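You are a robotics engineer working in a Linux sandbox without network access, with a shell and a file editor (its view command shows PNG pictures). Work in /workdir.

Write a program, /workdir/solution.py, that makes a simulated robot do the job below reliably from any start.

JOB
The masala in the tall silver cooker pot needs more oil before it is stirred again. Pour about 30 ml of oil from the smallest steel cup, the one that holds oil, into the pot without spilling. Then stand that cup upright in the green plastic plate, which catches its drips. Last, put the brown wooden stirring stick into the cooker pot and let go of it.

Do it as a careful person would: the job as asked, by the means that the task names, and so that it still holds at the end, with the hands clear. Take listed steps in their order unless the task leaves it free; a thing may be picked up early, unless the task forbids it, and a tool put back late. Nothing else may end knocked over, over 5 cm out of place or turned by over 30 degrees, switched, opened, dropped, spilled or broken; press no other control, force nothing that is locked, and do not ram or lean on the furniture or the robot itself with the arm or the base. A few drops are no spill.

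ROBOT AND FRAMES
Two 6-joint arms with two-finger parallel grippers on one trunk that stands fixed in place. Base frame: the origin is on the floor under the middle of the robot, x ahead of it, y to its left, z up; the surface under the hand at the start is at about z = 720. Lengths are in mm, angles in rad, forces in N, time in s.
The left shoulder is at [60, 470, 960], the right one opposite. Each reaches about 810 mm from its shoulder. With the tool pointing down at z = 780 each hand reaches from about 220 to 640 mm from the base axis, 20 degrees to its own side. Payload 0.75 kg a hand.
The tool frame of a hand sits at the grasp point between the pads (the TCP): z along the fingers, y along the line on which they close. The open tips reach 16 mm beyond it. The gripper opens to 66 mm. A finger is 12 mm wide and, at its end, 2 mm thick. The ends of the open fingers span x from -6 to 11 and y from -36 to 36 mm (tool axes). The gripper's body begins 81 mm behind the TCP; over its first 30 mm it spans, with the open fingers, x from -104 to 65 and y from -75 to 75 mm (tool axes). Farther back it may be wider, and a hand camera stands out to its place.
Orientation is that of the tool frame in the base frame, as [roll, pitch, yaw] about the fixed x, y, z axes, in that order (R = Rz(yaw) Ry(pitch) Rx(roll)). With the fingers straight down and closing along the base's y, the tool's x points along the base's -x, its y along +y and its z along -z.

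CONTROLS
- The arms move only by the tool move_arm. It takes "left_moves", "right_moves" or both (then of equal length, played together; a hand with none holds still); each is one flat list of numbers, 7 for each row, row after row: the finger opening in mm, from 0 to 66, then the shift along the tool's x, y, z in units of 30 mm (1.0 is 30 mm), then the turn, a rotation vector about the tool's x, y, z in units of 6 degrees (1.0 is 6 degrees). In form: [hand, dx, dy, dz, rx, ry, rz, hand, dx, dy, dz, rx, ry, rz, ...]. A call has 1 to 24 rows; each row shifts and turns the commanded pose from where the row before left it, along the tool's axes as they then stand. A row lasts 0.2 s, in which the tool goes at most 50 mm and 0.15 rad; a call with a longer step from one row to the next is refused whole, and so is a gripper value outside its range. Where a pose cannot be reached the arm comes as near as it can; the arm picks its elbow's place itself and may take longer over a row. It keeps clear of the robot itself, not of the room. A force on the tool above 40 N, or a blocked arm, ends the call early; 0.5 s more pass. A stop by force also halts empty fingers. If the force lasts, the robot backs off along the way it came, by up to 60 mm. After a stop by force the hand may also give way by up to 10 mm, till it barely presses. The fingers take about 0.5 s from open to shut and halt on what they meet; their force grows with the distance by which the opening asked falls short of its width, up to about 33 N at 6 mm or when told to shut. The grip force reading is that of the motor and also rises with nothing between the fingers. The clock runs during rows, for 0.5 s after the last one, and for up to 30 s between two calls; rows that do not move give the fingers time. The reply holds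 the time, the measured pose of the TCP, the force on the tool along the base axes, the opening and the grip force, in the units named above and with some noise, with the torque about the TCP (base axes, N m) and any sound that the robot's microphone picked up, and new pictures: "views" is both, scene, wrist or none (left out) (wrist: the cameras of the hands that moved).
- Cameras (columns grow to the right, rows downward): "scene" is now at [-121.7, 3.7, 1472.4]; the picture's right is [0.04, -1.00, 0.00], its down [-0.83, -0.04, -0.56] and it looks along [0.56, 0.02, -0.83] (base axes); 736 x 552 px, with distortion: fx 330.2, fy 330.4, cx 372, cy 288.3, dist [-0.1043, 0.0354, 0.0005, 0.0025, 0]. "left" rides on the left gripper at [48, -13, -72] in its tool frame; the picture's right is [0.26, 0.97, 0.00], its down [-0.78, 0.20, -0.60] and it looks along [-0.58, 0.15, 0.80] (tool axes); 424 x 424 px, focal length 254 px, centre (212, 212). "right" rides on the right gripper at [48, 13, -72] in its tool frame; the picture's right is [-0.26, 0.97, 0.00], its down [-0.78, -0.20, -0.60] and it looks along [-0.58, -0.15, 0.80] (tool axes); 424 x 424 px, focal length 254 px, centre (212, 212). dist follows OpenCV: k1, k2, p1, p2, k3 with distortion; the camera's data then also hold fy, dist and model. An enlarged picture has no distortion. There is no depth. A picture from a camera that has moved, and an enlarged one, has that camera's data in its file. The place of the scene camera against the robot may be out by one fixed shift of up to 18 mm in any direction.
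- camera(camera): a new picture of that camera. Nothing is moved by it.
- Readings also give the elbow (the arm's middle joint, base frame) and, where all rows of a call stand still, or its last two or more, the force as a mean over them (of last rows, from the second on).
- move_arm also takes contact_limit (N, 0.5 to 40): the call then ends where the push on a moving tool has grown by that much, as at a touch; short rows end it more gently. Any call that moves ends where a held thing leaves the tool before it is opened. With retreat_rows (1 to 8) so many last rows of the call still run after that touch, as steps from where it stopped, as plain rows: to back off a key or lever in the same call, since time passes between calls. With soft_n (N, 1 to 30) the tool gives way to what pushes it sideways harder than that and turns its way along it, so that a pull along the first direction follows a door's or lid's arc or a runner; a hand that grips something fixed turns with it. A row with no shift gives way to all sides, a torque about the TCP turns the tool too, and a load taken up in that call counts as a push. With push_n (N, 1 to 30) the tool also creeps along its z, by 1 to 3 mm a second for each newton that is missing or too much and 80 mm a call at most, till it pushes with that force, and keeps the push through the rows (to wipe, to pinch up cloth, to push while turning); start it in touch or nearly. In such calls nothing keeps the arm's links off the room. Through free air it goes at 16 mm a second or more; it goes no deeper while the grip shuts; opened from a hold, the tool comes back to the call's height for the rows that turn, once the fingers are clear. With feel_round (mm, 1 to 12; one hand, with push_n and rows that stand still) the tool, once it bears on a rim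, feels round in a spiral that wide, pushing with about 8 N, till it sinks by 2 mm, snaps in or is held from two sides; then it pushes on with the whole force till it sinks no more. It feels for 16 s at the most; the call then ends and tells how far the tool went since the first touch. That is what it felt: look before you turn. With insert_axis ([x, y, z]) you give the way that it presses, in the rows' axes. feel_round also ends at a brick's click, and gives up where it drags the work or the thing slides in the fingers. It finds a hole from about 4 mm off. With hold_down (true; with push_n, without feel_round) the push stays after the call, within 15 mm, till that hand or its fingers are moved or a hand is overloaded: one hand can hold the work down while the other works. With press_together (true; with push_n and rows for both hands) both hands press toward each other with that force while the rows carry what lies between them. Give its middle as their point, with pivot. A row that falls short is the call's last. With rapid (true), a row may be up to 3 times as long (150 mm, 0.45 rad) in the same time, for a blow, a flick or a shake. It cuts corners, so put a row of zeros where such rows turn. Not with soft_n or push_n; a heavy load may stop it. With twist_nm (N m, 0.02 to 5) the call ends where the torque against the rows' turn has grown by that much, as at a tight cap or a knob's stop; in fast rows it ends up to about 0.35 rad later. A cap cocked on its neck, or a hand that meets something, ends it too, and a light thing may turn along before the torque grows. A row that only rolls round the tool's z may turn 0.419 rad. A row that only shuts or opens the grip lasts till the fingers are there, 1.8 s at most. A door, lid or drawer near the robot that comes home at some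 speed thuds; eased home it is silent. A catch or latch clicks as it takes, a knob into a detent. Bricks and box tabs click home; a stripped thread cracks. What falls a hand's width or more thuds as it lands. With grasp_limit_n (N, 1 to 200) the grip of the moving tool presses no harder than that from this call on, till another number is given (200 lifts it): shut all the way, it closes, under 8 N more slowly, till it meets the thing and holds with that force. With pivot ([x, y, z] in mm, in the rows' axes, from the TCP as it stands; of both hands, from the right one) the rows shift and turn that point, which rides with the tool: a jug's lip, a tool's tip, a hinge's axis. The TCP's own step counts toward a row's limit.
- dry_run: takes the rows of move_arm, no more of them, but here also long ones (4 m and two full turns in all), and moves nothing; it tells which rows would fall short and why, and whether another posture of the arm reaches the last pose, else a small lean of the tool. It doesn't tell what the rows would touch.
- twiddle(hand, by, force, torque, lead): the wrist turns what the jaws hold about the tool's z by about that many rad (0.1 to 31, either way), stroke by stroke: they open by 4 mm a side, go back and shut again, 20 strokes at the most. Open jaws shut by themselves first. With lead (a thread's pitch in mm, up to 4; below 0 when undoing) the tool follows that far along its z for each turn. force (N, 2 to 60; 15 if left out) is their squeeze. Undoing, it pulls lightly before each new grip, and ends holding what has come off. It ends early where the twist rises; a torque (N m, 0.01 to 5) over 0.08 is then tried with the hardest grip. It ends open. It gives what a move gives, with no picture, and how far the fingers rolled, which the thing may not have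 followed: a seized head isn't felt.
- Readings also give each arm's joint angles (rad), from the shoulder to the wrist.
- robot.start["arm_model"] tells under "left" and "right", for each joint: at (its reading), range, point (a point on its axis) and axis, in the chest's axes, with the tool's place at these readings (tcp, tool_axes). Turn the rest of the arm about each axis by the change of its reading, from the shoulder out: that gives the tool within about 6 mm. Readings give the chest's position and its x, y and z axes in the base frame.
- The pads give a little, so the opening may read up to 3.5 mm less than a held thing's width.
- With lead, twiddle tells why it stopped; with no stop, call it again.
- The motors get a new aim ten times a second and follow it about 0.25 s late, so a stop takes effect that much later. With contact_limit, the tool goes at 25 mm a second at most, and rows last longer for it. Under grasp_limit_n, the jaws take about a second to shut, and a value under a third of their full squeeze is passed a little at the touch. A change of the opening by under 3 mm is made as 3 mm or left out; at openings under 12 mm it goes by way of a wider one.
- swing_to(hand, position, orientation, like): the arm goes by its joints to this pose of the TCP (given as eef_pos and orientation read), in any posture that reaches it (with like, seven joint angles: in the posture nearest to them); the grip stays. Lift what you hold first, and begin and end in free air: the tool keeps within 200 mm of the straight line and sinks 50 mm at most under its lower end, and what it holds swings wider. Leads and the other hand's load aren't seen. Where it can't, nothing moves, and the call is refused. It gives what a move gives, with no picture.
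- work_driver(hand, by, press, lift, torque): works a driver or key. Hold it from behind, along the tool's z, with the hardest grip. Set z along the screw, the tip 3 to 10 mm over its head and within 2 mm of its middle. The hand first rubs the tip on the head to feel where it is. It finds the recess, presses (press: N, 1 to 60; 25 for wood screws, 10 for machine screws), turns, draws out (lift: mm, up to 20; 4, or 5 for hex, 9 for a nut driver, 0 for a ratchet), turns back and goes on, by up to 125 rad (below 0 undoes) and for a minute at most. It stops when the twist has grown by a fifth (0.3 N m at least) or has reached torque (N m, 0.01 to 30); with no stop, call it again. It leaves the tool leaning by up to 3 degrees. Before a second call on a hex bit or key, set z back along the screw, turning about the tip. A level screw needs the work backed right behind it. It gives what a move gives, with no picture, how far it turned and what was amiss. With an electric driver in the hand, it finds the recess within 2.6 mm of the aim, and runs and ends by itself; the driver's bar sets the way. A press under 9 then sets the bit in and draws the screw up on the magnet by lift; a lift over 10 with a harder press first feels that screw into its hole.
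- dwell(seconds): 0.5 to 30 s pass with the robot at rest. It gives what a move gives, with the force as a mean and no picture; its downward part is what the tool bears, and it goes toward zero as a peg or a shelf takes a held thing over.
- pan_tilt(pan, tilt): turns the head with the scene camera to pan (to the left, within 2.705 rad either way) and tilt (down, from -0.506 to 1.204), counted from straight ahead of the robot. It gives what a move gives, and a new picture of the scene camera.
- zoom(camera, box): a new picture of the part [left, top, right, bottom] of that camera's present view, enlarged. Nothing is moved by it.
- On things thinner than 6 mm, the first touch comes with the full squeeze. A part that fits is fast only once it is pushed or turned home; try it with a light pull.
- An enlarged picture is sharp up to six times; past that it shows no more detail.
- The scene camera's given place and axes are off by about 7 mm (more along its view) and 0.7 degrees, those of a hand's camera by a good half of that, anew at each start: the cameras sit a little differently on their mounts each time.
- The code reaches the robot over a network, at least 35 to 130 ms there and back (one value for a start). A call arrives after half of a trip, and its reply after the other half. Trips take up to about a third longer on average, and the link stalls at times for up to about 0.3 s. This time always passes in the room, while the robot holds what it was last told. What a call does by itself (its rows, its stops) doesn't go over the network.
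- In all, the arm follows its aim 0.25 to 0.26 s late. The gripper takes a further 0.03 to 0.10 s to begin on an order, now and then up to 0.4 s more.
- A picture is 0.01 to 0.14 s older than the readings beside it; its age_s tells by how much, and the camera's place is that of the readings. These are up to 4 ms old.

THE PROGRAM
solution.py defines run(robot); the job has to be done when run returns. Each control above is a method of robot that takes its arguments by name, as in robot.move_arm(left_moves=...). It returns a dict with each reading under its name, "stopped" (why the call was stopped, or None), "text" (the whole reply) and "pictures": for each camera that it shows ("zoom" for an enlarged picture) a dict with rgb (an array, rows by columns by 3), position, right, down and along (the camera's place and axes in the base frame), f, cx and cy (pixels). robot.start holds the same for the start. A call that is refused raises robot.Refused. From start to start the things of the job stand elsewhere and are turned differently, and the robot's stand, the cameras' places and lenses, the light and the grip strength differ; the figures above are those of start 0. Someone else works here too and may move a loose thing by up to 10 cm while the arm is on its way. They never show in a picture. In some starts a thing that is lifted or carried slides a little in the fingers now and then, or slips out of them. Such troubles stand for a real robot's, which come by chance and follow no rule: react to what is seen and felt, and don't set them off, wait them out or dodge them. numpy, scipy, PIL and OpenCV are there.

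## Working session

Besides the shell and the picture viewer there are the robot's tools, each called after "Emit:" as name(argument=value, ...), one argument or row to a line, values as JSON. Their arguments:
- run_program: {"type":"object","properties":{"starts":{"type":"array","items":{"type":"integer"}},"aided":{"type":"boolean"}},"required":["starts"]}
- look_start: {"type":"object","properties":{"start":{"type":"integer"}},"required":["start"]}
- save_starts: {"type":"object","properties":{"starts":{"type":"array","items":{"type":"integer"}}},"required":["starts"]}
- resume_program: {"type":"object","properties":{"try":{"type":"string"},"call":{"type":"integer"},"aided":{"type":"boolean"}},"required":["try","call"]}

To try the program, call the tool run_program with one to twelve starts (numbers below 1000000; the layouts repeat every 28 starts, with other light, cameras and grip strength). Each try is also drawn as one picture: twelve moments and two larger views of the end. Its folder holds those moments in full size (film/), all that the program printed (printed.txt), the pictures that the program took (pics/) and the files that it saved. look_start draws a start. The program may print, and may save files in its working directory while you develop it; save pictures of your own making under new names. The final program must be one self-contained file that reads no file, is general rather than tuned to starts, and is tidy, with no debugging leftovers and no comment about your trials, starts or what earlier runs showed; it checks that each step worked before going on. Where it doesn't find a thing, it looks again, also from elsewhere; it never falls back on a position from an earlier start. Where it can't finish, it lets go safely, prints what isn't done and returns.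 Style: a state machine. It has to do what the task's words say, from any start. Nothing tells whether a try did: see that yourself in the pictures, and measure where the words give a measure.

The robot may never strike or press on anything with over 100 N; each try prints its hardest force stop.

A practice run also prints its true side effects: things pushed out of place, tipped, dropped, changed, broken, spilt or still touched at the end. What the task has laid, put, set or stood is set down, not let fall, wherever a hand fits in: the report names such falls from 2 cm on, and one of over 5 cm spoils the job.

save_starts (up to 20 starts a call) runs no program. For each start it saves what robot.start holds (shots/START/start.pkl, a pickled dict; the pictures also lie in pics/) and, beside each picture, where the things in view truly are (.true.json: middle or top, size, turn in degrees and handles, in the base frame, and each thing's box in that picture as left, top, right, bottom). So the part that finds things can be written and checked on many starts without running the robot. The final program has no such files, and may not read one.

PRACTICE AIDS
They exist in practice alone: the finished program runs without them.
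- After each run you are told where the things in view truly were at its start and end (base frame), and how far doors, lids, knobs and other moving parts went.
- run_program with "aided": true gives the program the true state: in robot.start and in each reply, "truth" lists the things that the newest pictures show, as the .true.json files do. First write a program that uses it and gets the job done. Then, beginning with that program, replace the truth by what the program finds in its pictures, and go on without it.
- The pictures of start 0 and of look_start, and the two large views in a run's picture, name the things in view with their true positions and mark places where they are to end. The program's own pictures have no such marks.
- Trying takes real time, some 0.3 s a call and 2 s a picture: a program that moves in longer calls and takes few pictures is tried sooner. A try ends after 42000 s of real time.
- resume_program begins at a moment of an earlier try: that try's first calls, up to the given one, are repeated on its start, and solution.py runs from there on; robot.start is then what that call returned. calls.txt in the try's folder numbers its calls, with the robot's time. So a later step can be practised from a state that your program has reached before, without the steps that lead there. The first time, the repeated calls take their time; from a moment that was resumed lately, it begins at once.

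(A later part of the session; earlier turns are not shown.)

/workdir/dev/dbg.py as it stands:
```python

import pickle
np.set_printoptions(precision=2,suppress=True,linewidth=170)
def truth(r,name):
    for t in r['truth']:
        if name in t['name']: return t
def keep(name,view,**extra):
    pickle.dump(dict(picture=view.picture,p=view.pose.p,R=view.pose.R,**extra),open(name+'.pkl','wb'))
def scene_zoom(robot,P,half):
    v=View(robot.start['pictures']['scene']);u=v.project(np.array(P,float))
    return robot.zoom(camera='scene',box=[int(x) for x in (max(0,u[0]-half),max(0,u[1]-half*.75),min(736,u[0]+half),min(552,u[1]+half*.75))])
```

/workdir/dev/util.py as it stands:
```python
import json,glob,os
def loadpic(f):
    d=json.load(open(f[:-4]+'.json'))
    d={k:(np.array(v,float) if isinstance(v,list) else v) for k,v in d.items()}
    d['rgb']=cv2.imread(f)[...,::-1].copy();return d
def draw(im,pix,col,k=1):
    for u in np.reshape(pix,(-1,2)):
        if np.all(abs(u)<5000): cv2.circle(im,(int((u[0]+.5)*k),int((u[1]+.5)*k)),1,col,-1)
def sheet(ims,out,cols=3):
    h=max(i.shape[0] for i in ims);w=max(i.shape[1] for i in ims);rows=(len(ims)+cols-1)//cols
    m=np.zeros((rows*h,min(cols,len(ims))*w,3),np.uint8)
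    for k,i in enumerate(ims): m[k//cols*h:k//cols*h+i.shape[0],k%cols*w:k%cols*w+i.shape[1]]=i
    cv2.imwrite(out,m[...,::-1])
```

```bash
cd /workdir && cat src/i_job.py
```

```text
# ------------------------------------------------------------------ the job

DOSE, SHORTFALL = 30.0, 1.7
HELD_WIDTH = {CUP: (44.0, 60.0), STICK: (7.0, 28.0)}
STICK_OPEN = 42.0
MOST_VISITS = 7


class State(Enum):
    SURVEY = auto()
    TAKE_CUP = auto()
    POUR = auto()
    PLACE_CUP = auto()
    CHECK_CUP = auto()
    TAKE_STICK = auto()
    SHIFT_STICK = auto()
    PLACE_STICK = auto()
    CHECK_STICK = auto()
    RECOVER = auto()
    GIVE_UP = auto()
    DONE = auto()


def apart(a, b):
    return norm((a.p - b.p)[:2])


class Job:
    """The state machine: each state is the method of its name, which gives the next state or raises a Setback."""

    def __init__(self, robot):
        self.robot = robot
        self.left, self.right = Arm(robot, "left"), Arm(robot, "right")
        self.scene = Scene(robot)
        self.places = {}            # where the scene camera last saw each thing
        self.offset = np.zeros(3)   # from the scene camera's places to the right arm's
        self.held = None            # the thing in a hand, its pose in the tool frame, and the hand's pose at taking
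        self.in_hand = self.taken_at = None
        self.poured = 0.0
        self.tilt_error = rad(2)    # by how much the cup tips more than the readings say
        self.dosed = self.cup_placed = self.stick_placed = False

    def run(self):
        state, visits = State.SURVEY, Counter()
        while state is not State.DONE:
            visits[state] += 1
            if visits[state] > MOST_VISITS * (2 if state in (State.SURVEY, State.RECOVER) else 1):
                state = State.GIVE_UP
            log("=====", state.name, max(self.left.reply["clock"], self.right.reply["clock"]))  #DBG
            try:
                state = getattr(self, state.name.lower())()
            except (Setback, self.robot.Refused) as trouble:
                print(f"{state.name}: {trouble}")
                state = State.DONE if state is State.GIVE_UP else State.RECOVER
        self.report()

    def next_step(self):
        if not self.cup_placed:
            return State.TAKE_CUP if self.held is not CUP else State.PLACE_CUP if self.dosed else State.POUR
        if not self.stick_placed:
            return State.PLACE_STICK if self.held is STICK else State.TAKE_STICK
        return State.DONE

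    def report(self):
        print(f"Poured about {self.poured:.1f} ml of oil into the pot.")
        steps = ((self.poured > 0.85 * DOSE, "the oil is not all poured"),
                 (self.cup_placed, "the cup is not in the plate"), (self.stick_placed, "the stick is not in the pot"))
        missing = [words for done, words in steps if not done]
        print("Not done: " + "; ".join(missing) + "." if missing else "The job is done.")

    # Finding things

    def arm_for(self, kind):
        return self.left if kind is STICK else self.right

    def locate(self, kind, hidden=0.2):
        """Where a thing is now: near its last place, else anywhere in the scene, else as a free hand sees it."""
        arm = self.arm_for(kind)
        pose = kind in self.places and self.scene.find_near(kind, self.places[kind], hidden=hidden)
        pose = pose or self.scene.find(kind, lambda point: point[0] > 150 and norm((point - arm.shoulder)[:2]) < 780)
        pose = pose or self.sweep(kind, self.left if self.held is CUP else self.right if self.held else arm)
        log("locate", kind.name, pose.p, tru(self, kind))  #DBG
        self.places[kind] = pose
        return pose

    def sweep(self, kind, arm):
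        """Search the counter with a hand camera."""
        arm.rise()
        for azimuth in (58, 30, 0):
            target = arm.shoulder * [1, 1, 0] + 460 * level(arm.sign * rad(azimuth)) + TABLE * UP
            arm.travel(arm.viewpoint(target, 440))
            pose = find_in(arm.look(), kind, target, 240, SCALES, hidden=0.3)
            if pose:
                break
        arm.park()
        if not pose:
            raise Setback(f"the {kind.name} is not to be seen")
        return pose

    def surroundings(self):
        return [(kind, self.places[kind].shifted(self.offset)) for kind in (POT, PLATE)]

    # Holding things

    def holding(self):
        least, most = HELD_WIDTH[self.held]
        return least < self.arm_for(self.held).opening < most

    def check_hold(self):
        if not self.holding():
            raise Setback(f"the {self.held.name} is not between the fingers")

    def close_on(self, kind, pose):
        arm = self.arm_for(kind)
        self.held, self.in_hand, self.taken_at = kind, arm.pose.inverse() @ pose, arm.pose
        arm.grip(0, rows=6)
        log("closed", arm.opening)  #DBG
        self.check_hold()

    def let_go(self, opening):
        arm, self.held = self.arm_for(self.held), None
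        arm.grip(opening, rows=5)

    def hand_for(self, pose):
        """The hand's pose that puts the held thing at a pose."""
        return pose @ self.in_hand.inverse()

    # General states

    def survey(self):
        for arm in (self.left, self.right):
            if not self.held or arm is not self.arm_for(self.held):
                arm.park()
        self.scene.overview()
        for kind in (POT,) if self.cup_placed else (POT, PLATE):
            self.locate(kind)
        return self.next_step()

    def recover(self):
        """Draw the hands back from the work, keeping what is still held."""
        if self.held and not self.holding():
            self.let_go(FULL_OPEN if self.held is CUP else STICK_OPEN)
        if self.held is CUP:
            self.carry(Pose([*(self.taken_at @ self.in_hand).p[:2], CARRY_HEIGHT], self.taken_at.R @ CUP_GRIP.R.T))
        elif self.held is STICK:
            self.left.rise()
            self.left.travel(self.left.raised(self.taken_at, CLEAR_HEIGHT))
        for arm in (self.left, self.right):
            if arm.pose.p[2] < CLEAR_HEIGHT - 50:
                arm.back_out(70)
        return State.SURVEY

    def give_up(self):
        """Put what is held back where it was taken, and draw the hands clear."""
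        if self.held:
            arm = self.arm_for(self.held)
            if self.holding():
                arm.rise()
                arm.move(arm.raised(self.taken_at, CLEAR_HEIGHT), self.taken_at.shifted(25 * UP), step=20)
                arm.touch_down(self.taken_at, 55)
            self.let_go(FULL_OPEN)
            arm.back_out(70)
        self.left.park()
        self.right.park()
        return State.DONE

    # The cup

    def take_cup(self):
        arm = self.right
        cup = self.locate(CUP).shifted(self.offset)
        arm.grip(FULL_OPEN, rows=1)
        for _ in range(3):
            heading = plan_cup_heading(arm, cup, self.surroundings())
            above = cup_grip(cup, heading, *CUP_APPROACH[0])
            arm.travel(arm.raised(above, CLEAR_HEIGHT))
            arm.move(above)
            expected, view = cup, arm.look()
            cup = find_in(view, CUP, expected.p, 130, SCALES, hidden=0.3)
            if not cup:
                raise Setback("the cup is not under the hand")
            cup = self.see_standing_cup(view, cup)
            if apart(cup, expected) < 45:
                break
            self.locate(CUP, hidden=0.4)
        if apart(cup, self.places[CUP]) < 45:
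            self.offset = (cup.p - self.places[CUP].p) * [1, 1, 0]
        for stage in CUP_APPROACH[1:]:
            for _ in range(3):
                arm.settle(cup_grip(cup, heading, *stage), within=3.0 if stage[1] > 60 else 1.5, step=15)
                expected, cup = cup, self.see_standing_cup(arm.look(), cup)
                if apart(cup, expected) > 20:
                    raise Setback("the cup has moved")
                miss = abs((arm.pose.p - cup_grip(cup, heading, *stage).p) @ about_z(heading))
                log("stage", stage, "miss", miss, "lean", deg(turn_vector(arm.lean)), arm.reply["right_force"])  #DBG
                if stage[1] > 60 or np.all(miss < [4.0, 2.0, 4.0]):
                    break
            else:
                if np.any(miss > [7.0, 4.0, 7.0]):
                    raise Setback("the hand does not line up with the cup")
        self.close_on(CUP, Pose(cup.p, about_z(heading)))
        self.see_held_cup()
        arm.move(arm.pose.shifted(30 * UP), step=8)
        self.see_held_cup()
        arm.move(arm.raised(arm.pose, CARRY_HEIGHT + CUP_GRIP.p[2]), step=18)
        self.see_held_cup()
        return self.next_step()

    def see_standing_cup(self, view, guess):
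        cup, shares = max((CUP.fit(view, guess, reaches) for reaches in ((22, 12, 6, 2.5), (8, 4, 2.5))),
                          key=lambda result: result[1].sum())
        log("standing cup", cup.p, shares, tru(self, CUP))  #DBG
        if shares[:2].mean() < 0.3 or angle_between(cup.axis, UP) > rad(14):
            raise Setback("the cup is not seen standing where it was")
        return self.right.set_upright(cup) if shares.min() > 0.35 else Pose(cup.p)

    def see_held_cup(self):
        """Check the hold, and follow the cup if it has slid in the fingers; gives the picture and the cup in it."""
        self.check_hold()
        view = self.right.look()
        cup, shares = CUP.fit(view, self.right.pose @ self.in_hand, reaches=(10, 5, 2.5))
        if shares[:2].mean() < 0.55:
            guesses = [self.right.pose.shifted(-sunk * UP) @ Pose([0, 0, 0], about_y(rad(swung))) @ self.in_hand
                       for sunk, swung in product((0, 7, 14), (-12, 0, 12))]
            cup, shares = max([(cup, shares)] + [CUP.fit(view, guess, (24, 12, 6, 2.5)) for guess in guesses],
                              key=lambda result: result[1].sum())
        in_hand = self.right.pose.inverse() @ cup
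        shift, angle = self.in_hand.gap(in_hand)
        log("held cup", shares, "moved", shift, deg(angle), "open", self.right.opening, (CUP_GRIP @ in_hand).p, deg(turn_vector((CUP_GRIP @ in_hand).R)))  #DBG
        if shares[:2].mean() < 0.3:
            raise Setback("the cup is not seen in the hand")
        if shift > 1.5 or angle > rad(1.2):
            self.in_hand = in_hand
        return view, cup

    def gauge(self, level_hand=False):
        """Millilitres in the upright cup, or None if too little is left to be read."""
        self.right.wait(2.0)
        volume, vertical, share = read_oil(*self.see_held_cup())
        log("gauge", volume, share, deg(angle_between(vertical, UP)), tru(self, CUP), (self.right.pose @ self.in_hand).p)  #DBG
        if share < 0.5:
            return None
        if level_hand:
            self.right.set_vertical(vertical)
        return volume

    def carry(self, goal):
        """Bring the cup upright to a pose, high enough to pass the pot."""
        arm = self.right
        cup = arm.pose @ self.in_hand
        stations = [self.hand_for(Pose(cup.p, shortest_turn(cup.axis, UP) @ cup.R)), self.hand_for(goal)]
        if apart(cup, goal) > 25:
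            stations[1:1] = [arm.raised(pose, pose.p[2] + max(CARRY_HEIGHT - at.p[2], 0))
                             for pose, at in zip(stations, (cup, goal))]
        arm.move(*stations, step=20, swing=0.06)
        self.see_held_cup()

    def bring_over(self, kind, plan):
        """Bring the cup over a thing, by the scene camera's sight of both; plan gives (cup's pose, details)."""
        place = self.locate(kind, hidden=0.45).shifted(self.offset)
        for _ in range(4):
            goal, details = plan(place)
            self.carry(goal)
            self.right.settle(self.hand_for(goal), within=5.0, step=15)
            cup = self.right.pose @ self.in_hand
            seen = self.scene.find_near(CUP, Pose(cup.p - self.offset), span=40, hidden=0.5)
            if seen:
                self.offset = (cup.p - seen.p) * [1, 1, 0]
            aimed_at, place = place, self.locate(kind, hidden=0.6).shifted(self.offset)
            log("over", kind.name, "offset", self.offset, bool(seen), apart(place, aimed_at))  #DBG
            if apart(place, aimed_at) < 10:
                return place, details
        raise Setback(f"the cup does not come to rest over the {kind.name}")

    def pour(self):
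        """Tip the cup in passes, gauging the oil between them: the first falls short, and tells the true tilt."""
        def plan(pot):
            tipping = plan_tipping(self.right, pot, rad(85))
            return tipping.cup(0), tipping

        _, tipping = self.bring_over(POT, plan)
        before = self.gauge(level_hand=True)
        if before is None:
            raise Setback("no oil is seen in the cup")
        for attempt in range(6):
            wanted = DOSE - self.poured
            if attempt == 0 and wanted > 12:
                wanted = min(wanted - 8, max(before - 12, wanted / 2))
            tilt = tilt_keeping(before - wanted) if before > wanted + 1 else rad(95)
            reached = self.tip(tipping, tilt - self.tilt_error)
            after = self.gauge()
            if after is None:
                after = min(oil_kept(min(reached + self.tilt_error, rad(89))), before)
            elif after < before - 1:
                self.tilt_error = tilt_keeping(after) - reached
            else:
                self.tilt_error = min(self.tilt_error, tilt_keeping(before) - reached) - rad(1)
            self.poured, before = self.poured + before - after, after
            log("PASS", attempt, "tilt", deg(tilt), "reached", deg(reached), "error", deg(self.tilt_error), "left", after, "poured", self.poured)  #DBG
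            if self.poured > DOSE - SHORTFALL or after < 1:
                self.dosed = True
                return self.next_step()
            _, tipping = self.bring_over(POT, plan) if self.pot_has_moved() else (None, tipping)
        raise Setback("the oil does not run")

    def pot_has_moved(self):
        before = self.places[POT]
        return apart(self.locate(POT, hidden=0.6), before) > 10

    def tip(self, tipping, tilt):
        """Tip the cup, let the oil run, and right it; gives the tilt that was read."""
        def sweep(start, end, swing):
            self.right.move(*[self.hand_for(tipping.cup(t)) for t in np.linspace(start, end, 9)[1:]], swing=swing)

        near = max(tilt - rad(16), tilt / 2)
        sweep(0, near, 0.08)
        self.see_held_cup()
        sweep(near, tilt, 0.035)
        self.right.wait(5.0)
        self.see_held_cup()
        reached = angle_between((self.right.pose @ self.in_hand).axis, UP)
        log("tipped", tru(self, CUP), (self.right.pose @ self.in_hand).p)  #DBG
        sweep(tilt, 0, 0.08)
        self.right.settle(self.hand_for(tipping.cup(0)), within=5.0, step=15)
        return reached

    def place_cup(self):
        def plan(plate):
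            heading = plan_cup_heading(self.right, plate.shifted(PLATE_FLOOR * UP), self.surroundings())
            return Pose(plate.p + 75 * UP, about_z(heading)), heading

        arm = self.right
        plate, heading = self.bring_over(PLATE, plan)
        self.gauge(level_hand=True)
        standing = self.hand_for(Pose(plate.p + PLATE_FLOOR * UP, about_z(heading)))
        arm.settle(standing.shifted(28 * UP), within=3.0, step=12)
        arm.touch_down(standing, 55)
        self.check_hold()
        cup = arm.pose @ self.in_hand
        log("set down", cup.p, deg(angle_between(cup.axis, UP)), tru(self, CUP))  #DBG
        if cup.p[2] > TABLE + PLATE.height + 5:
            raise Setback("the cup rests on something above the plate's floor")
        self.let_go(FULL_OPEN)
        arm.back_out(70)
        self.places[CUP] = Pose([*(cup.p - self.offset)[:2], TABLE])
        return State.CHECK_CUP

    def check_cup(self):
        self.right.park()
        self.cup_placed = apart(self.locate(CUP), self.locate(PLATE)) < PLATE.bore - 20
        return self.next_step()

    # The stick

    def take_stick(self):
        pot = self.locate(POT)
        try:
            stick = self.locate(STICK)
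        except Setback:
            if self.in_hand is None or self.taken_at.p[1] < pot.p[1]:
                raise
            return State.CHECK_STICK
        grip = plan_stick_grip(self.left, stick, pot)
        if grip is None:
            return State.SHIFT_STICK
        self.grasp_stick(stick, grip)
        self.left.move(self.left.pose.shifted(25 * UP), step=8)
        self.left.back_out(80)
        self.see_held_stick(self.left.look())
        self.left.rise()
        return self.next_step()

    def shift_stick(self):
        """Take the stick where there is room for the hand, and lay it farther from the pot."""
        arm, stick = self.left, self.places[STICK]
        self.grasp_stick(stick, best_of(stick_grips(arm, stick, self.places[POT], (-70, -85, -55, 85)), "shift the stick"))
        aside = self.taken_at.shifted([0, 90, 0])
        arm.move(self.taken_at.shifted(20 * UP), aside.shifted(20 * UP), step=12)
        arm.touch_down(aside, 45)
        self.let_go(STICK_OPEN)
        arm.back_out(80)
        return State.SURVEY

    def grasp_stick(self, expected, grip):
        arm = self.left
        arm.grip(FULL_OPEN, rows=1)
        arm.travel(arm.viewpoint(expected.p, 340))
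        stick = find_in(arm.look(), STICK, expected.p, 60, SCALES[::2], hidden=0.3)
        if not stick or stick.gap(expected)[1] > rad(22):
            raise Setback("the stick is not where it was")
        arm.asked = STICK_OPEN
        pose = stick_grip(stick, *grip)
        arm.travel(arm.raised(pose.shifted(-STICK_APPROACH[0] * pose.axis), CLEAR_HEIGHT - 20))
        for distance in STICK_APPROACH:
            arm.settle(pose.shifted(-distance * pose.axis), within=3.0, step=20)
            stick = self.see_lying_stick(stick, grip[0])
            pose = stick_grip(stick, *grip)
        arm.settle(pose.shifted(18 * UP), within=2.0, step=10)
        arm.touch_down(pose, 45)
        stick = self.see_lying_stick(stick, grip[0])
        miss = (stick_grip(stick, *grip).p - arm.pose.p) @ stick.R
        log("touched; miss", miss, arm.pose.p, "grip", grip)  #DBG
        if np.any(abs(miss) > [16, 11, 7]):
            raise Setback("the fingers are not round the stick's handle")
        self.close_on(STICK, stick.shifted(-miss[1] * stick.R[:, 1]))
        self.see_held_stick(arm.look())

    def see_lying_stick(self, guess, along):
        """The stick's flat pose, fitted so that it is right at the place where it is to be taken."""
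        view = self.left.look()
        guesses = [guess @ Pose([lengthwise, aside, 0]) for lengthwise, aside in product((0, -14, 14), (0, -14, 14))]
        stick, share = max((STICK.fit(view, pose, STICK.LOOSE, (24, 12, 6, 2.5)) for pose in guesses), key=lambda fit: fit[1])
        place, R = stick.to_outer([along, 0, 0]), about_z(azimuth_of(stick.R[:, 0]))
        log("lying stick", place, deg(azimuth_of(stick.R[:, 0])), "pitch", deg(np.arcsin(stick.R[2, 0])), share, tru(self, STICK))  #DBG
        keep("lying%06.1f" % self.left.reply["clock"], view, sp=stick.p, sR=stick.R, hp=self.left.pose.p, hR=self.left.pose.R, opening=self.left.opening)  #DBG
        if share < 0.35 or norm(place - guess.to_outer([along, 0, 0])) > 40 or abs(place[2] - STICK.lying) > 28:
            raise Setback("the stick is not seen lying where it was")
        return Pose(place - along * R[:, 0], R)

    def see_held_stick(self, view):
        """Check the hold, and follow the stick if it has slid or swung in the fingers."""
        self.check_hold()
        hand, tips = self.left.pose, np.array([3.0, 0.0, 13.0])
        guesses = [hand @ Pose(tips, about_y(rad(swung))) @ Pose(-tips) @ self.in_hand for swung in (0, -8, 8, -18, 18)]
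        fits = [STICK.fit(view, guess, STICK.HELD, (14, 7, 3)) for guess in guesses]
        stick, share = max(fits, key=lambda fit: fit[1] - 0.2 * fit[0].gap(guesses[0])[1])
        log("held stick", share, (hand.inverse() @ stick).to_inner(tips), "pitch in hand", deg(np.arcsin((hand.inverse() @ stick).R[2, 0])), "world", stick.p, deg(np.arcsin(stick.R[2, 0])), self.left.opening, tru(self, STICK))  #DBG
        keep("held%06.1f" % self.left.reply["clock"], view, sp=stick.p, sR=stick.R, hp=hand.p, hR=hand.R, opening=self.left.opening)  #DBG
        if share > 0.3:
            self.in_hand = hand.inverse() @ stick

    def face_pot(self):
        """Look into the pot with the left hand's camera; gives the picture and the pot."""
        arm, expected = self.left, self.locate(POT, hidden=0.4)
        arm.travel(arm.viewpoint(expected.p + (POT.height - 20) * UP, 310), step=30)
        view = arm.look()
        pot = find_in(view, POT, expected.p, 130, SCALES, hidden=0.4)
        if not pot:
            raise Setback("the pot is not under the hand")
        pot, shares = POT.fit(view, pot, reaches=(10, 5, 2.5))
        pot = arm.set_upright(pot)
        log("pot", pot.p, shares, "lean", deg(turn_vector(arm.lean)), tru(self, POT))  #DBG
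        view.pose = arm.pose @ arm.mount
        return view, pot

    def place_stick(self):
        arm = self.left
        view, pot = self.face_pot()
        self.see_held_stick(view)
        stages, azimuth = plan_entry(arm, pot, self.in_hand)
        arm.travel(stick_path(stages, pot, azimuth, self.in_hand)[0], step=25)
        if self.pot_has_moved():
            raise Setback("the pot has moved")
        for index in range(len(stages)):
            arm.settle(stick_path(stages, pot, azimuth, self.in_hand)[index], within=3.0, step=15, swing=0.06)
            view = arm.look()
            self.see_held_stick(view)
            seen, shares = POT.fit(view, pot, reaches=(20, 10, 5, 2.5), lean=rad(1), slack=3.0)
            log("entry", stages[index], seen.p, deg(angle_between(seen.axis, UP)), shares, arm.reply["left_force"])  #DBG
        arm.settle(stick_path(stages, pot, azimuth, self.in_hand)[-1].shifted(-4 * UP), within=3.0, tries=3, step=8)
        log("release", tru(self, STICK), tru(self, POT), arm.reply["left_force"])  #DBG
        self.let_go(STICK_OPEN)
        arm.move(arm.pose.shifted(-40 * arm.pose.axis + 70 * UP), step=15)
        return State.CHECK_STICK

    def check_stick(self):
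        self.left.grip(FULL_OPEN, rows=1)
        self.stick_placed = STICK.find_in_pot(*self.face_pot()) is not None
        self.left.park()
        return self.next_step()


def run(robot):
    Job(robot).run()
```

```bash
cd /workdir && ls runs && ls runs/011_start20 | head -50 && cat runs/011_start20/printed.txt && cat dev/load.py dev/fric.py dev/showfit.py
```

```text
003_start0
004_start0
005_start0
006_start0
007_start0
008_start0
009_start1
009_start22
009_start5
009_start7
010_start0
011_start20
011_start22
011_start4
calls.txt
film
film.png
held0158.2.pkl
held0202.8.pkl
held0206.8.pkl
held0212.9.pkl
held0215.7.pkl
held0221.3.pkl
held0224.4.pkl
held0226.1.pkl
lying0144.8.pkl
lying0148.2.pkl
lying0149.8.pkl
lying0156.0.pkl
lying0188.1.pkl
lying0191.1.pkl
lying0193.4.pkl
lying0200.6.pkl
lying0299.4.pkl
moves.pkl
pics
printed.txt
solution.py
left mount share 0.96 [ 0.34  0.95 -0.16]
right mount share 0.90 [-2.6  3.6  7.2]
===== SURVEY 0.00
cooker pot recognise [387.3   1.4 734.8] 0.63 [0.49 0.46 0.97 0.39]
locate cooker pot [399.6  -0.1 720. ] TRUE [394.0, -2.0, 788.0] yaw 2.0 tilt 0 z [720.0, 855.0]
green plate recognise [ 392.  -338.9  714.3] 0.77 [1.]
locate green plate [ 388.  -336.5  720. ] TRUE [384.0, -342.0, 729.0] yaw 80.0 tilt 0 z [720.0, 739.0]
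===== TAKE_CUP 6.50
oil cup recognise [ 544.6 -291.2  709.1] 1.77 [0.87 0.79 0.02]
locate oil cup [ 532.8 -287.8  720. ] TRUE [530.0, -293.0, 751.0] yaw -95.0 tilt 0 z [720.0, 782.0]
plan reach the cup's place ease 0.78 cost 0.01
oil cup recognise [ 517.1 -290.9  703.2] 4.84 [0.93 0.61 0.76]
standing cup [ 517.1 -290.9  703.2] [0.93 0.6  0.76] TRUE [530.0, -293.0, 751.0] yaw -95.0 tilt 0 z [720.0, 782.0]
standing cup [ 516.1 -263.9  710.8] [0.69 0.67 0.64] TRUE [530.0, -293.0, 751.0] yaw -95.0 tilt 0 z [720.0, 782.0]
stage (40, 85) miss [7.7 3.8 5.2] lean [2.9 1.5 0. ] [4.0, -0.9, 2.9]
standing cup [ 516.5 -264.7  711. ] [0.53 0.8  0.63] TRUE [530.0, -293.0, 751.0] yaw -95.0 tilt 0 z [720.0, 782.0]
stage (35, 55) miss [5.3 0.3 3. ] lean [2.8 1.5 0. ] [-10.8, -2.3, 5.8]
standing cup [ 516.7 -265.5  710.7] [0.57 0.87 0.67] TRUE [530.0, -293.0, 751.0] yaw -95.0 tilt 0 z [720.0, 782.0]
stage (35, 55) miss [1.5 0.7 1. ] lean [2.9 1.5 0. ] [5.6, 0.1, 1.6]
standing cup [ 519.  -265.6  712. ] [0.76 0.84 1.  ] TRUE [530.0, -293.0, 751.0] yaw -95.0 tilt 0 z [720.0, 782.0]
stage (17, 25) miss [2.6 2.  1.6] lean [2.5 1.6 0. ] [-9.2, -2.6, 8.0]
standing cup [ 518.5 -266.1  711.7] [0.79 0.86 0.96] TRUE [530.0, -293.0, 751.0] yaw -95.0 tilt 0 z [720.0, 782.0]
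stage (17, 25) miss [2.  0.1 2.1] lean [2.5 1.6 0. ] [-6.2, -2.9, 2.1]
standing cup [ 520.6 -267.2  712.5] [0.67 0.9  1.  ] TRUE [530.0, -293.0, 751.0] yaw -95.0 tilt 0 z [720.0, 782.0]
stage (0, 0) miss [0.9 1.3 1.9] lean [2.5 1.6 0. ] [0.5, -1.7, 4.6]
closed 51.40
held cup [0.62 0.86 1.  ] moved 1.42 0.13 open 51.40 [0.9 0.3 2. ] [ 0.28 -0.23  0.05]
held cup [0.53 0.89 1.  ] moved 1.55 0.25 open 51.40 [1.  0.5 2. ] [ 0.44 -0.35  0.05]
held cup [0.42 0.94 1.  ] moved 0.35 0.36 open 51.40 [1.2 0.7 1.9] [ 0.72 -0.58  0.05]
===== POUR 42.60
cooker pot recognise [387.3   1.3 734.8] 0.63 [0.48 0.46 0.92 0.39]
locate cooker pot [399.5  -0.2 720. ] TRUE [394.0, -2.0, 788.0] yaw 2.0 tilt 0 z [720.0, 855.0]
plan pour into the pot ease 1.00 cost 0.05
held cup [0.48 0.88 1.  ] moved 0.40 0.48 open 51.40 [1.3 0.4 1.9] [ 0.35 -0.83  0.05]
oil cup recognise [403.7  -4.4 881.6] 2.70 [0.47 0.77 0.11]
cooker pot recognise [387.3   1.4 735. ] 0.65 [0.39 0.37 0.69 0.39]
locate cooker pot [399.5  -0.1 720. ] TRUE [394.0, -2.0, 788.0] yaw 2.0 tilt 0 z [720.0, 855.0]
over cooker pot offset [-33.8   9.    0. ] True 15.64
plan pour into the pot ease 1.00 cost 0.05
held cup [0.53 0.86 1.  ] moved 0.23 0.32 open 51.40 [1.  0.7 1.9] [ 0.75 -0.42  0.06]
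oil cup recognise [385.4  -8.4 884.1] 2.83 [0.5  0.71 0.14]
cooker pot recognise [387.5   1.3 734.8] 0.65 [0.44 0.34 0.78 0.4 ]
locate cooker pot [399.5  -0.1 720. ] TRUE [394.0, -2.0, 788.0] yaw 2.0 tilt 0 z [720.0, 855.0]
over cooker pot offset [-33.3   9.    0. ] True 0.43
held cup [0.48 0.87 1.  ] moved 0.33 0.42 open 51.40 [1.3 0.6 1.9] [ 0.62 -0.73  0.05]
gauge 50.88 1.00 2.40 TRUE [370.0, -11.0, 927.0] yaw -56.0 tilt 3 z [894.0, 960.0] [356.6  -4.  878.9]
held cup [0.4  1.   0.16] moved 0.24 0.22 open 51.40 [1.2 0.3 2. ] [ 0.29 -0.52  0.05]
held cup [0.3  0.86 0.1 ] moved 0.24 0.27 open 51.10 [1.2 0.5 2. ] [ 0.51 -0.61  0.05]
tipped TRUE [374.0, -10.0, 923.0] yaw 11.0 tilt 61 z [874.0, 972.0] [382.3  18.  893.7]
held cup [0.5  0.84 1.  ] moved 0.15 0.14 open 51.10 [1.1 0.3 2. ] [ 0.36 -0.46  0.05]
gauge 32.66 1.00 0.54 TRUE [370.0, -13.0, 921.0] yaw -56.0 tilt 1 z [889.0, 953.0] [356.9  -7.1 873.6]
PASS 0 tilt 63.02 reached 60.77 error 0.22 left 32.66 poured 18.22
cooker pot recognise [387.2   1.4 735. ] 0.66 [0.41 0.37 0.81 0.23]
locate cooker pot [399.5  -0.2 720. ] TRUE [394.0, -2.0, 788.0] yaw 2.0 tilt 0 z [720.0, 855.0]
held cup [0.34 1.   0.07] moved 0.20 0.15 open 51.10 [1.1 0.5 2. ] [ 0.55 -0.45  0.05]
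held cup [0.31 0.83 0.04] moved 0.15 0.10 open 51.10 [1.1 0.5 2.1] [ 0.5  -0.43  0.05]
tipped TRUE [377.0, -13.0, 925.0] yaw 10.0 tilt 68 z [878.0, 973.0] [383.2  19.5 899.7]
held cup [0.53 0.84 1.  ] moved 0.24 0.22 open 51.10 [1.1 0.3 2.1] [ 0.3  -0.52  0.05]
gauge 21.34 1.00 0.33 TRUE [371.0, -12.0, 925.0] yaw -56.0 tilt 1 z [893.0, 957.0] [358.3  -5.4 877.4]
PASS 1 tilt 67.75 reached 67.61 error -0.16 left 21.34 poured 29.53
===== PLACE_CUP 100.70
green plate recognise [ 391.7 -338.7  714.8] 0.78 [1.]
locate green plate [ 388.  -336.6  720. ] TRUE [384.0, -342.0, 729.0] yaw 80.0 tilt 0 z [720.0, 739.0]
plan reach the cup's place ease 0.96 cost 0.00
held cup [0.61 0.84 1.  ] moved 0.31 0.34 open 51.10 [1.1 0.2 2.1] [ 0.1  -0.42  0.05]
oil cup recognise [ 379.1 -356.1  784.1] 2.96 [0.52 0.82 0.14]
green plate recognise [ 391.5 -338.7  715. ] 0.71 [0.77]
locate green plate [ 388.1 -336.7  720. ] TRUE [384.0, -342.0, 729.0] yaw 80.0 tilt 0 z [720.0, 739.0]
over green plate offset [-15.3  18.4   0. ] True 20.33
plan reach the cup's place ease 0.96 cost 0.00
held cup [0.57 0.86 1.  ] moved 0.27 0.29 open 51.10 [1.1 0.2 2.1] [ 0.15 -0.4   0.05]
oil cup recognise [ 396.8 -344.2  786. ] 3.78 [0.64 0.63 0.12]
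green plate recognise [ 391.6 -338.7  714.9] 0.82 [0.77]
locate green plate [ 388.  -336.6  720. ] TRUE [384.0, -342.0, 729.0] yaw 80.0 tilt 0 z [720.0, 739.0]
over green plate offset [-15.2  20.4   0. ] True 2.08
held cup [0.56 0.86 1.  ] moved 0.31 0.32 open 51.10 [1.1 0.2 2.1] [ 0.12 -0.43  0.05]
gauge 21.89 0.99 3.31 TRUE [381.0, -340.0, 832.0] yaw -90.0 tilt 3 z [798.0, 866.0] [ 372.6 -318.6  794.2]
touch [ 368.2 -324.1  764. ] 11.50 [-4.6, 0.1, 7.5]
touch [ 367.2 -324.8  750.8] 13.20 [-7.7, -1.3, 8.2]
STOPPED stopped in row 6 (right hand): the force on the tool changed by as much as was asked; the commanded pose now lies on the row's line, as far along as the tool got [1.1, 1.4, -2.9] [ 370.3 -321.6  744.9]
touch [ 370.3 -321.6  744.9] 5.90 [1.1, 1.4, -2.9]
STOPPED stopped in row 5 (right hand): the force on the tool changed by as much as was asked; the commanded pose now lies on the row's line, as far along as the tool got [-2.2, -2.4, -1.8] [ 369.4 -321.8  744.7]
touch [ 369.4 -321.8  744.7] 0.20 [-2.2, -2.4, -1.8]
set down [ 374.5 -314.4  720.7] 0.40 TRUE [383.0, -342.0, 756.0] yaw -91.0 tilt 1 z [724.0, 788.0]
===== CHECK_CUP 126.00
oil cup recognise [ 400.7 -343.4  707.9] 2.46 [0.66 0.79 0.09]
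locate oil cup [ 389.5 -338.8  720. ] TRUE [383.0, -342.0, 755.0] yaw -91.0 tilt 0 z [724.0, 786.0]
green plate recognise [ 391.9 -338.8  714.5] 0.75 [1.]
locate green plate [ 388.1 -336.6  720. ] TRUE [384.0, -342.0, 729.0] yaw 80.0 tilt 0 z [720.0, 739.0]
===== TAKE_STICK 132.70
cooker pot recognise [387.2   1.5 734.9] 0.69 [0.48 0.46 0.97 0.28]
locate cooker pot [399.5  -0.1 720. ] TRUE [394.0, -2.0, 788.0] yaw 2.0 tilt 0 z [720.0, 855.0]
stick recognise [445.1 170.7 713.7] -172.22 1.00
locate stirring stick [437.1 168.3 724.5] TRUE [431.0, 164.0, 724.0] yaw -172.0 tilt 0 z [720.0, 729.0]
===== SHIFT_STICK 132.70
plan shift the stick ease 1.00 cost 0.16
stick recognise [427.9 161.6 718.3] -172.51 1.00
lying stick [498.5 174.3 722.7] -173.11 pitch 0.60 1.00 TRUE [431.0, 164.0, 724.0] yaw -172.0 tilt 0 z [720.0, 729.0]
lying stick [500.1 173.6 722.7] -173.06 pitch 1.75 1.00 TRUE [431.0, 164.0, 724.0] yaw -172.0 tilt 0 z [720.0, 729.0]
lying stick [501.  173.3 722.6] -172.90 pitch 2.96 1.00 TRUE [431.0, 164.0, 724.0] yaw -172.0 tilt 0 z [720.0, 729.0]
touch [504.8 173.3 741.6] 11.30 [-15.1, 9.7, 6.2]
STOPPED stopped in row 6 (left hand): the force on the tool changed by as much as was asked; the commanded pose now lies on the row's line, as far along as the tool got [7.3, -5.0, 2.2] [507.6 171.5 737. ]
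touch [507.6 171.5 737. ] 4.60 [7.3, -5.0, 2.2]
STOPPED stopped in row 3 (left hand): the force on the tool changed by as much as was asked; the commanded pose now lies on the row's line, as far along as the tool got [-14.4, 8.9, 1.6] [507.6 171.7 738.7]
touch [507.6 171.7 738.7] -1.70 [-14.4, 8.9, 1.6]
lying stick [503.3 173.4 722.2] -172.49 pitch 5.32 1.00 TRUE [431.0, 164.0, 724.0] yaw -172.0 tilt 0 z [720.0, 729.0]
touched; miss [ 0.8 -2.3 -4.2] [507.4 171.6 739. ] grip (-70, np.float64(0.0), np.float64(0.0), 0)
closed 22.80
held stick 0.94 [-69.5   0.3   3.8] pitch in hand -7.51 world [435.6 162.8 730.9] 7.11 22.80 TRUE [431.0, 162.0, 725.0] yaw -173.0 tilt 1 z [720.0, 730.0]
touch [511.2 260.2 743.5] 1.80 [10.0, -5.2, -2.5]
===== SURVEY 167.80
cooker pot recognise [387.2   1.6 734.9] 0.69 [0.47 0.46 0.96 0.29]
locate cooker pot [399.6  -0.1 720. ] TRUE [394.0, -2.0, 788.0] yaw 2.0 tilt 0 z [720.0, 855.0]
===== TAKE_STICK 172.50
cooker pot recognise [387.1   1.5 735. ] 0.69 [0.49 0.46 0.94 0.3 ]
locate cooker pot [399.6  -0.1 720. ] TRUE [394.0, -2.0, 788.0] yaw 2.0 tilt 0 z [720.0, 855.0]
stick recognise [448.  260.7 715.4] -173.30 1.00
locate stirring stick [441.2 257.6 724.5] TRUE [435.0, 252.0, 724.0] yaw -174.0 tilt 0 z [720.0, 729.0]
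plan take the stick ease 1.00 cost 0.15
stick recognise [432.9 250.4 716.7] -173.83 1.00
lying stick [361.5 245.4 719.3] -174.18 pitch -0.09 1.00 TRUE [435.0, 252.0, 724.0] yaw -174.0 tilt 0 z [720.0, 729.0]
lying stick [360.9 243.5 718.2] -174.22 pitch 0.11 1.00 TRUE [435.0, 252.0, 724.0] yaw -174.0 tilt 0 z [720.0, 729.0]
lying stick [361.  243.7 719.2] -174.27 pitch 0.17 1.00 TRUE [435.0, 252.0, 724.0] yaw -174.0 tilt 0 z [720.0, 729.0]
touch [358.4 243.7 742.1] 5.80 [4.0, -1.7, 5.6]
STOPPED stopped in row 5 (left hand): the force on the tool changed by as much as was asked; the commanded pose now lies on the row's line, as far along as the tool got [0.0, -0.2, 2.2] [357.2 243.5 736.6]
touch [357.2 243.5 736.6] 5.50 [0.0, -0.2, 2.2]
STOPPED stopped in row 5 (left hand): the force on the tool changed by as much as was asked; the commanded pose now lies on the row's line, as far along as the tool got [-2.4, 1.5, -0.3] [357.1 243.6 736.6]
touch [357.1 243.6 736.6] 0.00 [-2.4, 1.5, -0.3]
lying stick [360.8 243.2 719.3] -174.25 pitch 0.19 1.00 TRUE [435.0, 252.0, 724.0] yaw -174.0 tilt 0 z [720.0, 729.0]
touched; miss [-3.1  1.5 -4.8] [354.6 244.1 736.7] grip (68, np.float64(0.0), np.float64(0.0), 1)
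closed 15.80
held stick 0.98 [70.1 -0.8  5.3] pitch in hand 0.75 world [427.7 250.5 719.5] -0.86 15.80 TRUE [435.0, 253.0, 725.0] yaw -174.0 tilt 0 z [720.0, 729.0]
held stick 1.00 [71.2 -0.6  4.2] pitch in hand 0.75 world [425.1 254.3 813.8] 0.28 15.80 TRUE [431.0, 256.0, 817.0] yaw -174.0 tilt 1 z [811.0, 823.0]
===== PLACE_STICK 208.70
cooker pot recognise [387.2   1.5 734.9] 0.68 [0.48 0.46 0.94 0.29]
locate cooker pot [399.6  -0.1 720. ] TRUE [394.0, -2.0, 788.0] yaw 2.0 tilt 0 z [720.0, 855.0]
cooker pot recognise [386.2   4.5 726.7] 0.97 [0.3  0.36 0.49 0.24]
pot [391.1   2.6 728.3] [0.3  0.36 0.49 0.23] lean [-0.35 -0.91  0.  ] TRUE [394.0, -2.0, 788.0] yaw 2.0 tilt 0 z [720.0, 855.0]
held stick 0.92 [73.  -0.1  3.1] pitch in hand -0.46 world [ 288.6  157.8 1025. ] -2.41 15.80 TRUE [287.0, 157.0, 1025.0] yaw -66.0 tilt 3 z [1017.0, 1034.0]
plan lay the stick into the pot ease 0.97 cost 0.00
cooker pot recognise [387.2   1.4 734.9] 0.66 [0.48 0.44 0.9  0.3 ]
locate cooker pot [399.6  -0.1 720. ] TRUE [394.0, -2.0, 788.0] yaw 2.0 tilt 0 z [720.0, 855.0]
held stick 0.90 [72.6 -0.   3.2] pitch in hand 0.55 world [388.1   3.3 959.6] 38.44 15.80 TRUE [385.0, 5.0, 957.0] yaw -54.0 tilt 39 z [890.0, 1025.0]
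entry (40, 0, 155) [395.4  -0.1 723.8] 0.45 [0.07 0.13 0.1  0.  ] [-6.7, 8.8, 1.0]
held stick 0.95 [72.9 -0.   3. ] pitch in hand 0.23 world [391.3   2.1 882.7] 40.50 15.80 TRUE [389.0, 4.0, 881.0] yaw -54.0 tilt 41 z [811.0, 951.0]
entry (40, 0, 80) [393.5  -1.1 723.8] 7.98 [0.13 0.09 0.19 0.  ] [-4.8, 7.6, -4.5]
held stick 0.97 [73.   0.1  2.7] pitch in hand 0.29 world [391.5   2.  831.7] 37.20 15.80 TRUE [390.0, 5.0, 830.0] yaw -54.0 tilt 38 z [764.0, 896.0]
entry (37, 0, 30) [396.4  -1.1 723. ] 1.75 [0.08 0.16 0.19 0.06] [-8.3, 13.6, 1.2]
held stick 0.93 [72.7 -0.1  3.5] pitch in hand -0.87 world [390.3   0.3 793.3] 35.99 15.80 TRUE [388.0, 5.0, 794.0] yaw -54.0 tilt 36 z [731.0, 856.0]
entry (35, 0, 0) [397.4  -6.2 722. ] 2.02 [0.06 0.04 0.12 0.23] [-12.0, 13.6, 2.8]
release TRUE [388.0, 6.0, 794.0] yaw -54.0 tilt 35 z [732.0, 855.0] TRUE [394.0, -2.0, 788.0] yaw 2.0 tilt 0 z [720.0, 855.0] [-5.3, 10.1, 0.9]
===== CHECK_STICK 232.90
cooker pot recognise [387.2   1.5 734.9] 0.66 [0.4  0.4  0.82 0.28]
locate cooker pot [399.6  -0.  720. ] TRUE [394.0, -2.0, 788.0] yaw 2.0 tilt 0 z [720.0, 855.0]
cooker pot recognise [391.1   2.5 728.4] 0.05 [0.39 0.46 0.78 0.56]
pot [391.3   2.6 728.4] [0.39 0.46 0.78 0.56] lean [-0.32 -0.96  0.  ] TRUE [394.0, -2.0, 788.0] yaw 2.0 tilt 0 z [720.0, 855.0]
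stick in pot 0.27690473 [-41.6  68.9  99.5] 73.46 0.33
===== TAKE_STICK 239.80
cooker pot recognise [387.2   1.5 735. ] 0.69 [0.48 0.46 0.97 0.24]
locate cooker pot [399.6  -0.1 720. ] TRUE [394.0, -2.0, 788.0] yaw 2.0 tilt 0 z [720.0, 855.0]
stick recognise [419.1 103.  717.9] 149.75 0.06
stick recognise [463.3 -22.6 721.5] -42.33 0.55
stick recognise [542.4 -39.9 615.6] 135.30 0.50
stick recognise [466.9 -20.4 728.8] -41.01 0.53
stick recognise [ 507.7 -144.3  678.5] 126.89 1.00
locate stirring stick [469.6 -99.7 724.5] TRUE [395.0, -2.0, 771.0] yaw -55.0 tilt 23 z [728.0, 815.0]
===== SHIFT_STICK 259.00
plan shift the stick ease 0.21 cost 1.59
stick recognise [404.8 -18.5 775.6] -54.08 0.60
SHIFT_STICK: the stick is not where it was
===== RECOVER 263.80
===== SURVEY 263.80
cooker pot recognise [387.1   1.6 735. ] 0.69 [0.47 0.46 0.96 0.29]
locate cooker pot [399.6  -0.1 720. ] TRUE [394.0, -2.0, 788.0] yaw 2.0 tilt 0 z [720.0, 855.0]
===== TAKE_STICK 268.40
cooker pot recognise [387.    1.5 735.1] 0.69 [0.47 0.46 0.96 0.26]
locate cooker pot [399.6  -0.1 720. ] TRUE [394.0, -2.0, 788.0] yaw 2.0 tilt 0 z [720.0, 855.0]
stick recognise [534.1 -25.4 630.6] -42.42 0.74
stick recognise [541.8 -92.7 718.8] 137.21 0.36
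stick recognise [491.2 -19.5 680.4] -43.06 0.62
stick recognise [456.8 -30.6 728.6] -43.52 0.53
stick recognise [467.2 -20.  727.9] -41.03 0.53
stick recognise [ 507.9 -144.9  677.3] 126.67 0.98
locate stirring stick [469.1 -99.4 724.5] TRUE [395.0, -2.0, 771.0] yaw -55.0 tilt 23 z [728.0, 815.0]
===== SHIFT_STICK 289.10
plan shift the stick ease 0.23 cost 1.59
stick recognise [426.3 -47.3 734.1] 126.05 0.64
lying stick [436.2 -62.6 788.1] 127.99 pitch 12.66 0.67 TRUE [395.0, -2.0, 771.0] yaw -55.0 tilt 23 z [727.0, 815.0]
SHIFT_STICK: the stick is not seen lying where it was
===== RECOVER 299.40
===== SURVEY 301.70
cooker pot recognise [386.5   1.8 735. ] 0.64 [0.48 0.46 0.96 0.29]
locate cooker pot [399.    0.3 720. ] TRUE [393.0, -2.0, 788.0] yaw 2.0 tilt 0 z [720.0, 855.0]
===== TAKE_STICK 306.40
cooker pot recognise [386.6   1.8 734.9] 0.68 [0.48 0.46 0.97 0.28]
locate cooker pot [399.    0.2 720. ] TRUE [393.0, -2.0, 788.0] yaw 2.0 tilt 0 z [720.0, 855.0]
stick recognise [531.8 -24.7 632.3] -42.59 0.74
stick recognise [545.4 -96.8 719.6] 137.28 0.42
stick recognise [460.4 -23.7 726.7] -42.34 0.56
stick recognise [458.7 -37.5 736. ] -43.84 0.47
stick recognise [464.1 -19.6 730.7] -40.97 0.53
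stick recognise [ 507.3 -143.6  678.3] 126.75 1.00
locate stirring stick [469.  -99.  724.5] TRUE [394.0, -1.0, 771.0] yaw -55.0 tilt 23 z [727.0, 815.0]
===== SHIFT_STICK 326.40
plan shift the stick ease 0.24 cost 1.59
stick recognise [405.9 -19.5 770.3] -55.38 0.62
SHIFT_STICK: the stick is not where it was
===== RECOVER 332.10
===== SURVEY 332.10
cooker pot recognise [386.6   1.7 734.9] 0.66 [0.47 0.46 0.97 0.29]
locate cooker pot [399.    0.2 720. ] TRUE [393.0, -2.0, 788.0] yaw 2.0 tilt 0 z [720.0, 855.0]
===== TAKE_STICK 336.90
cooker pot recognise [386.4   1.7 735.1] 0.65 [0.47 0.46 0.97 0.29]
locate cooker pot [399.    0.2 720. ] TRUE [393.0, -2.0, 788.0] yaw 2.0 tilt 0 z [720.0, 855.0]
stick recognise [531.3 -24.6 632.9] -42.62 0.74
stick recognise [538.9 -93.  722.9] 137.39 0.37
stick recognise [461.3 -24.5 726.5] -42.25 0.53
stick recognise [457.9 -37.3 736.8] -43.64 0.47
stick recognise [467.  -18.4 725.7] -41.01 0.55
stick recognise [ 505.6 -141.7  678.9] 126.55 1.00
locate stirring stick [468.1 -97.9 724.5] TRUE [394.0, -1.0, 771.0] yaw -55.0 tilt 23 z [727.0, 815.0]
===== SHIFT_STICK 357.10
plan shift the stick ease 0.24 cost 1.59
stick recognise [403.  -15.3 778.4] -55.26 0.62
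SHIFT_STICK: the stick is not where it was
===== RECOVER 361.80
===== SURVEY 361.80
cooker pot recognise [386.5   1.8 735. ] 0.65 [0.49 0.46 0.97 0.3 ]
locate cooker pot [399.    0.3 720. ] TRUE [393.0, -2.0, 788.0] yaw 2.0 tilt 0 z [720.0, 855.0]
===== TAKE_STICK 366.40
cooker pot recognise [386.4   1.8 735.1] 0.66 [0.49 0.46 0.97 0.29]
locate cooker pot [399.    0.3 720. ] TRUE [393.0, -2.0, 788.0] yaw 2.0 tilt 0 z [720.0, 855.0]
stick recognise [535.3 -24.7 628.1] -42.61 0.65
stick recognise [540.4 -93.4 722. ] 137.58 0.35
stick recognise [457.6 -23.7 730.3] -42.32 0.54
stick recognise [457.9 -37.7 737.2] -43.61 0.49
stick recognise [ 507.6 -143.9  677.1] 126.58 0.99
locate stirring stick [468.4 -98.4 724.5] TRUE [394.0, -1.0, 771.0] yaw -55.0 tilt 23 z [727.0, 815.0]
===== SHIFT_STICK 386.50
plan shift the stick ease 0.24 cost 1.59
stick recognise [403.6 -16.2 776.1] -55.34 0.62
SHIFT_STICK: the stick is not where it was
===== RECOVER 391.10
===== SURVEY 391.10
cooker pot recognise [386.7   1.8 734.8] 0.65 [0.48 0.46 0.96 0.29]
locate cooker pot [399.    0.3 720. ] TRUE [393.0, -2.0, 788.0] yaw 2.0 tilt 0 z [720.0, 855.0]
===== GIVE_UP 395.90
Poured about 29.5 ml of oil into the pot.
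Not done: the stick is not in the pot.
import glob as _g, pickle, json
def log(*a): print('   ',*a)
for _f in sorted(_g.glob('/workdir/src/[a-h]_*.py')): exec(compile(open(_f).read(),_f,'exec'))
exec(open('/workdir/dev/dbg.py').read());exec(open('/workdir/dev/util.py').read())
exec(open('dev/load.py').read())
import sys
def mk(side):
    a=Arm.__new__(Arm);a.sign=1 if side=='right' else -1;a.shoulder=np.array([60.,-470*a.sign,960]);a.lean=np.eye(3);return a
def rd(r,s): return Pose(r[s+'_eef_pos'],Rotation.from_euler('xyz',r[s+'_orientation']).as_matrix())
d=pickle.load(open(sys.argv[1],'rb'));side=sys.argv[2];A=mk(side)
cmd=rd(d['start'],side);qprev=A.solve(cmd)[0];n=0
for e in d['log']:
    if e['side']!=side: continue
    for row in e['rows']: cmd=cmd@Pose(row[1:4]*30,turn(rad(6)*row[4:]))
    m=rd(e['r'],side);q=A.solve(m)[0]
    n+=1
    if int(sys.argv[3])<=n<=int(sys.argv[4]): print(n,len(e['rows']),'off',np.round(cmd.p-m.p,1),'joint off',np.round(deg(A.solve(cmd)[0]-q),2),'moved',np.round(deg(q-qprev),1),'F',e['r'][side+'_force'],'STOP' if e['r']['stopped'] else '')
    qprev=q
import sys
exec(open('dev/load.py').read())
ims=[]
for f in sys.argv[2:]:
    d=pickle.load(open(f,'rb'));v=View(d['picture'],Pose(d['p'],d['R']));st=Pose(d['sp'],d['sR'])
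    im=v.rgb.astype(np.uint8).copy();draw(im,v.project(st.to_outer(STICK.outline)),(0,255,0));cv2.putText(im,f[5:],(4,14),0,.45,(255,0,0));ims.append(im)
sheet(ims,sys.argv[1],4)
```

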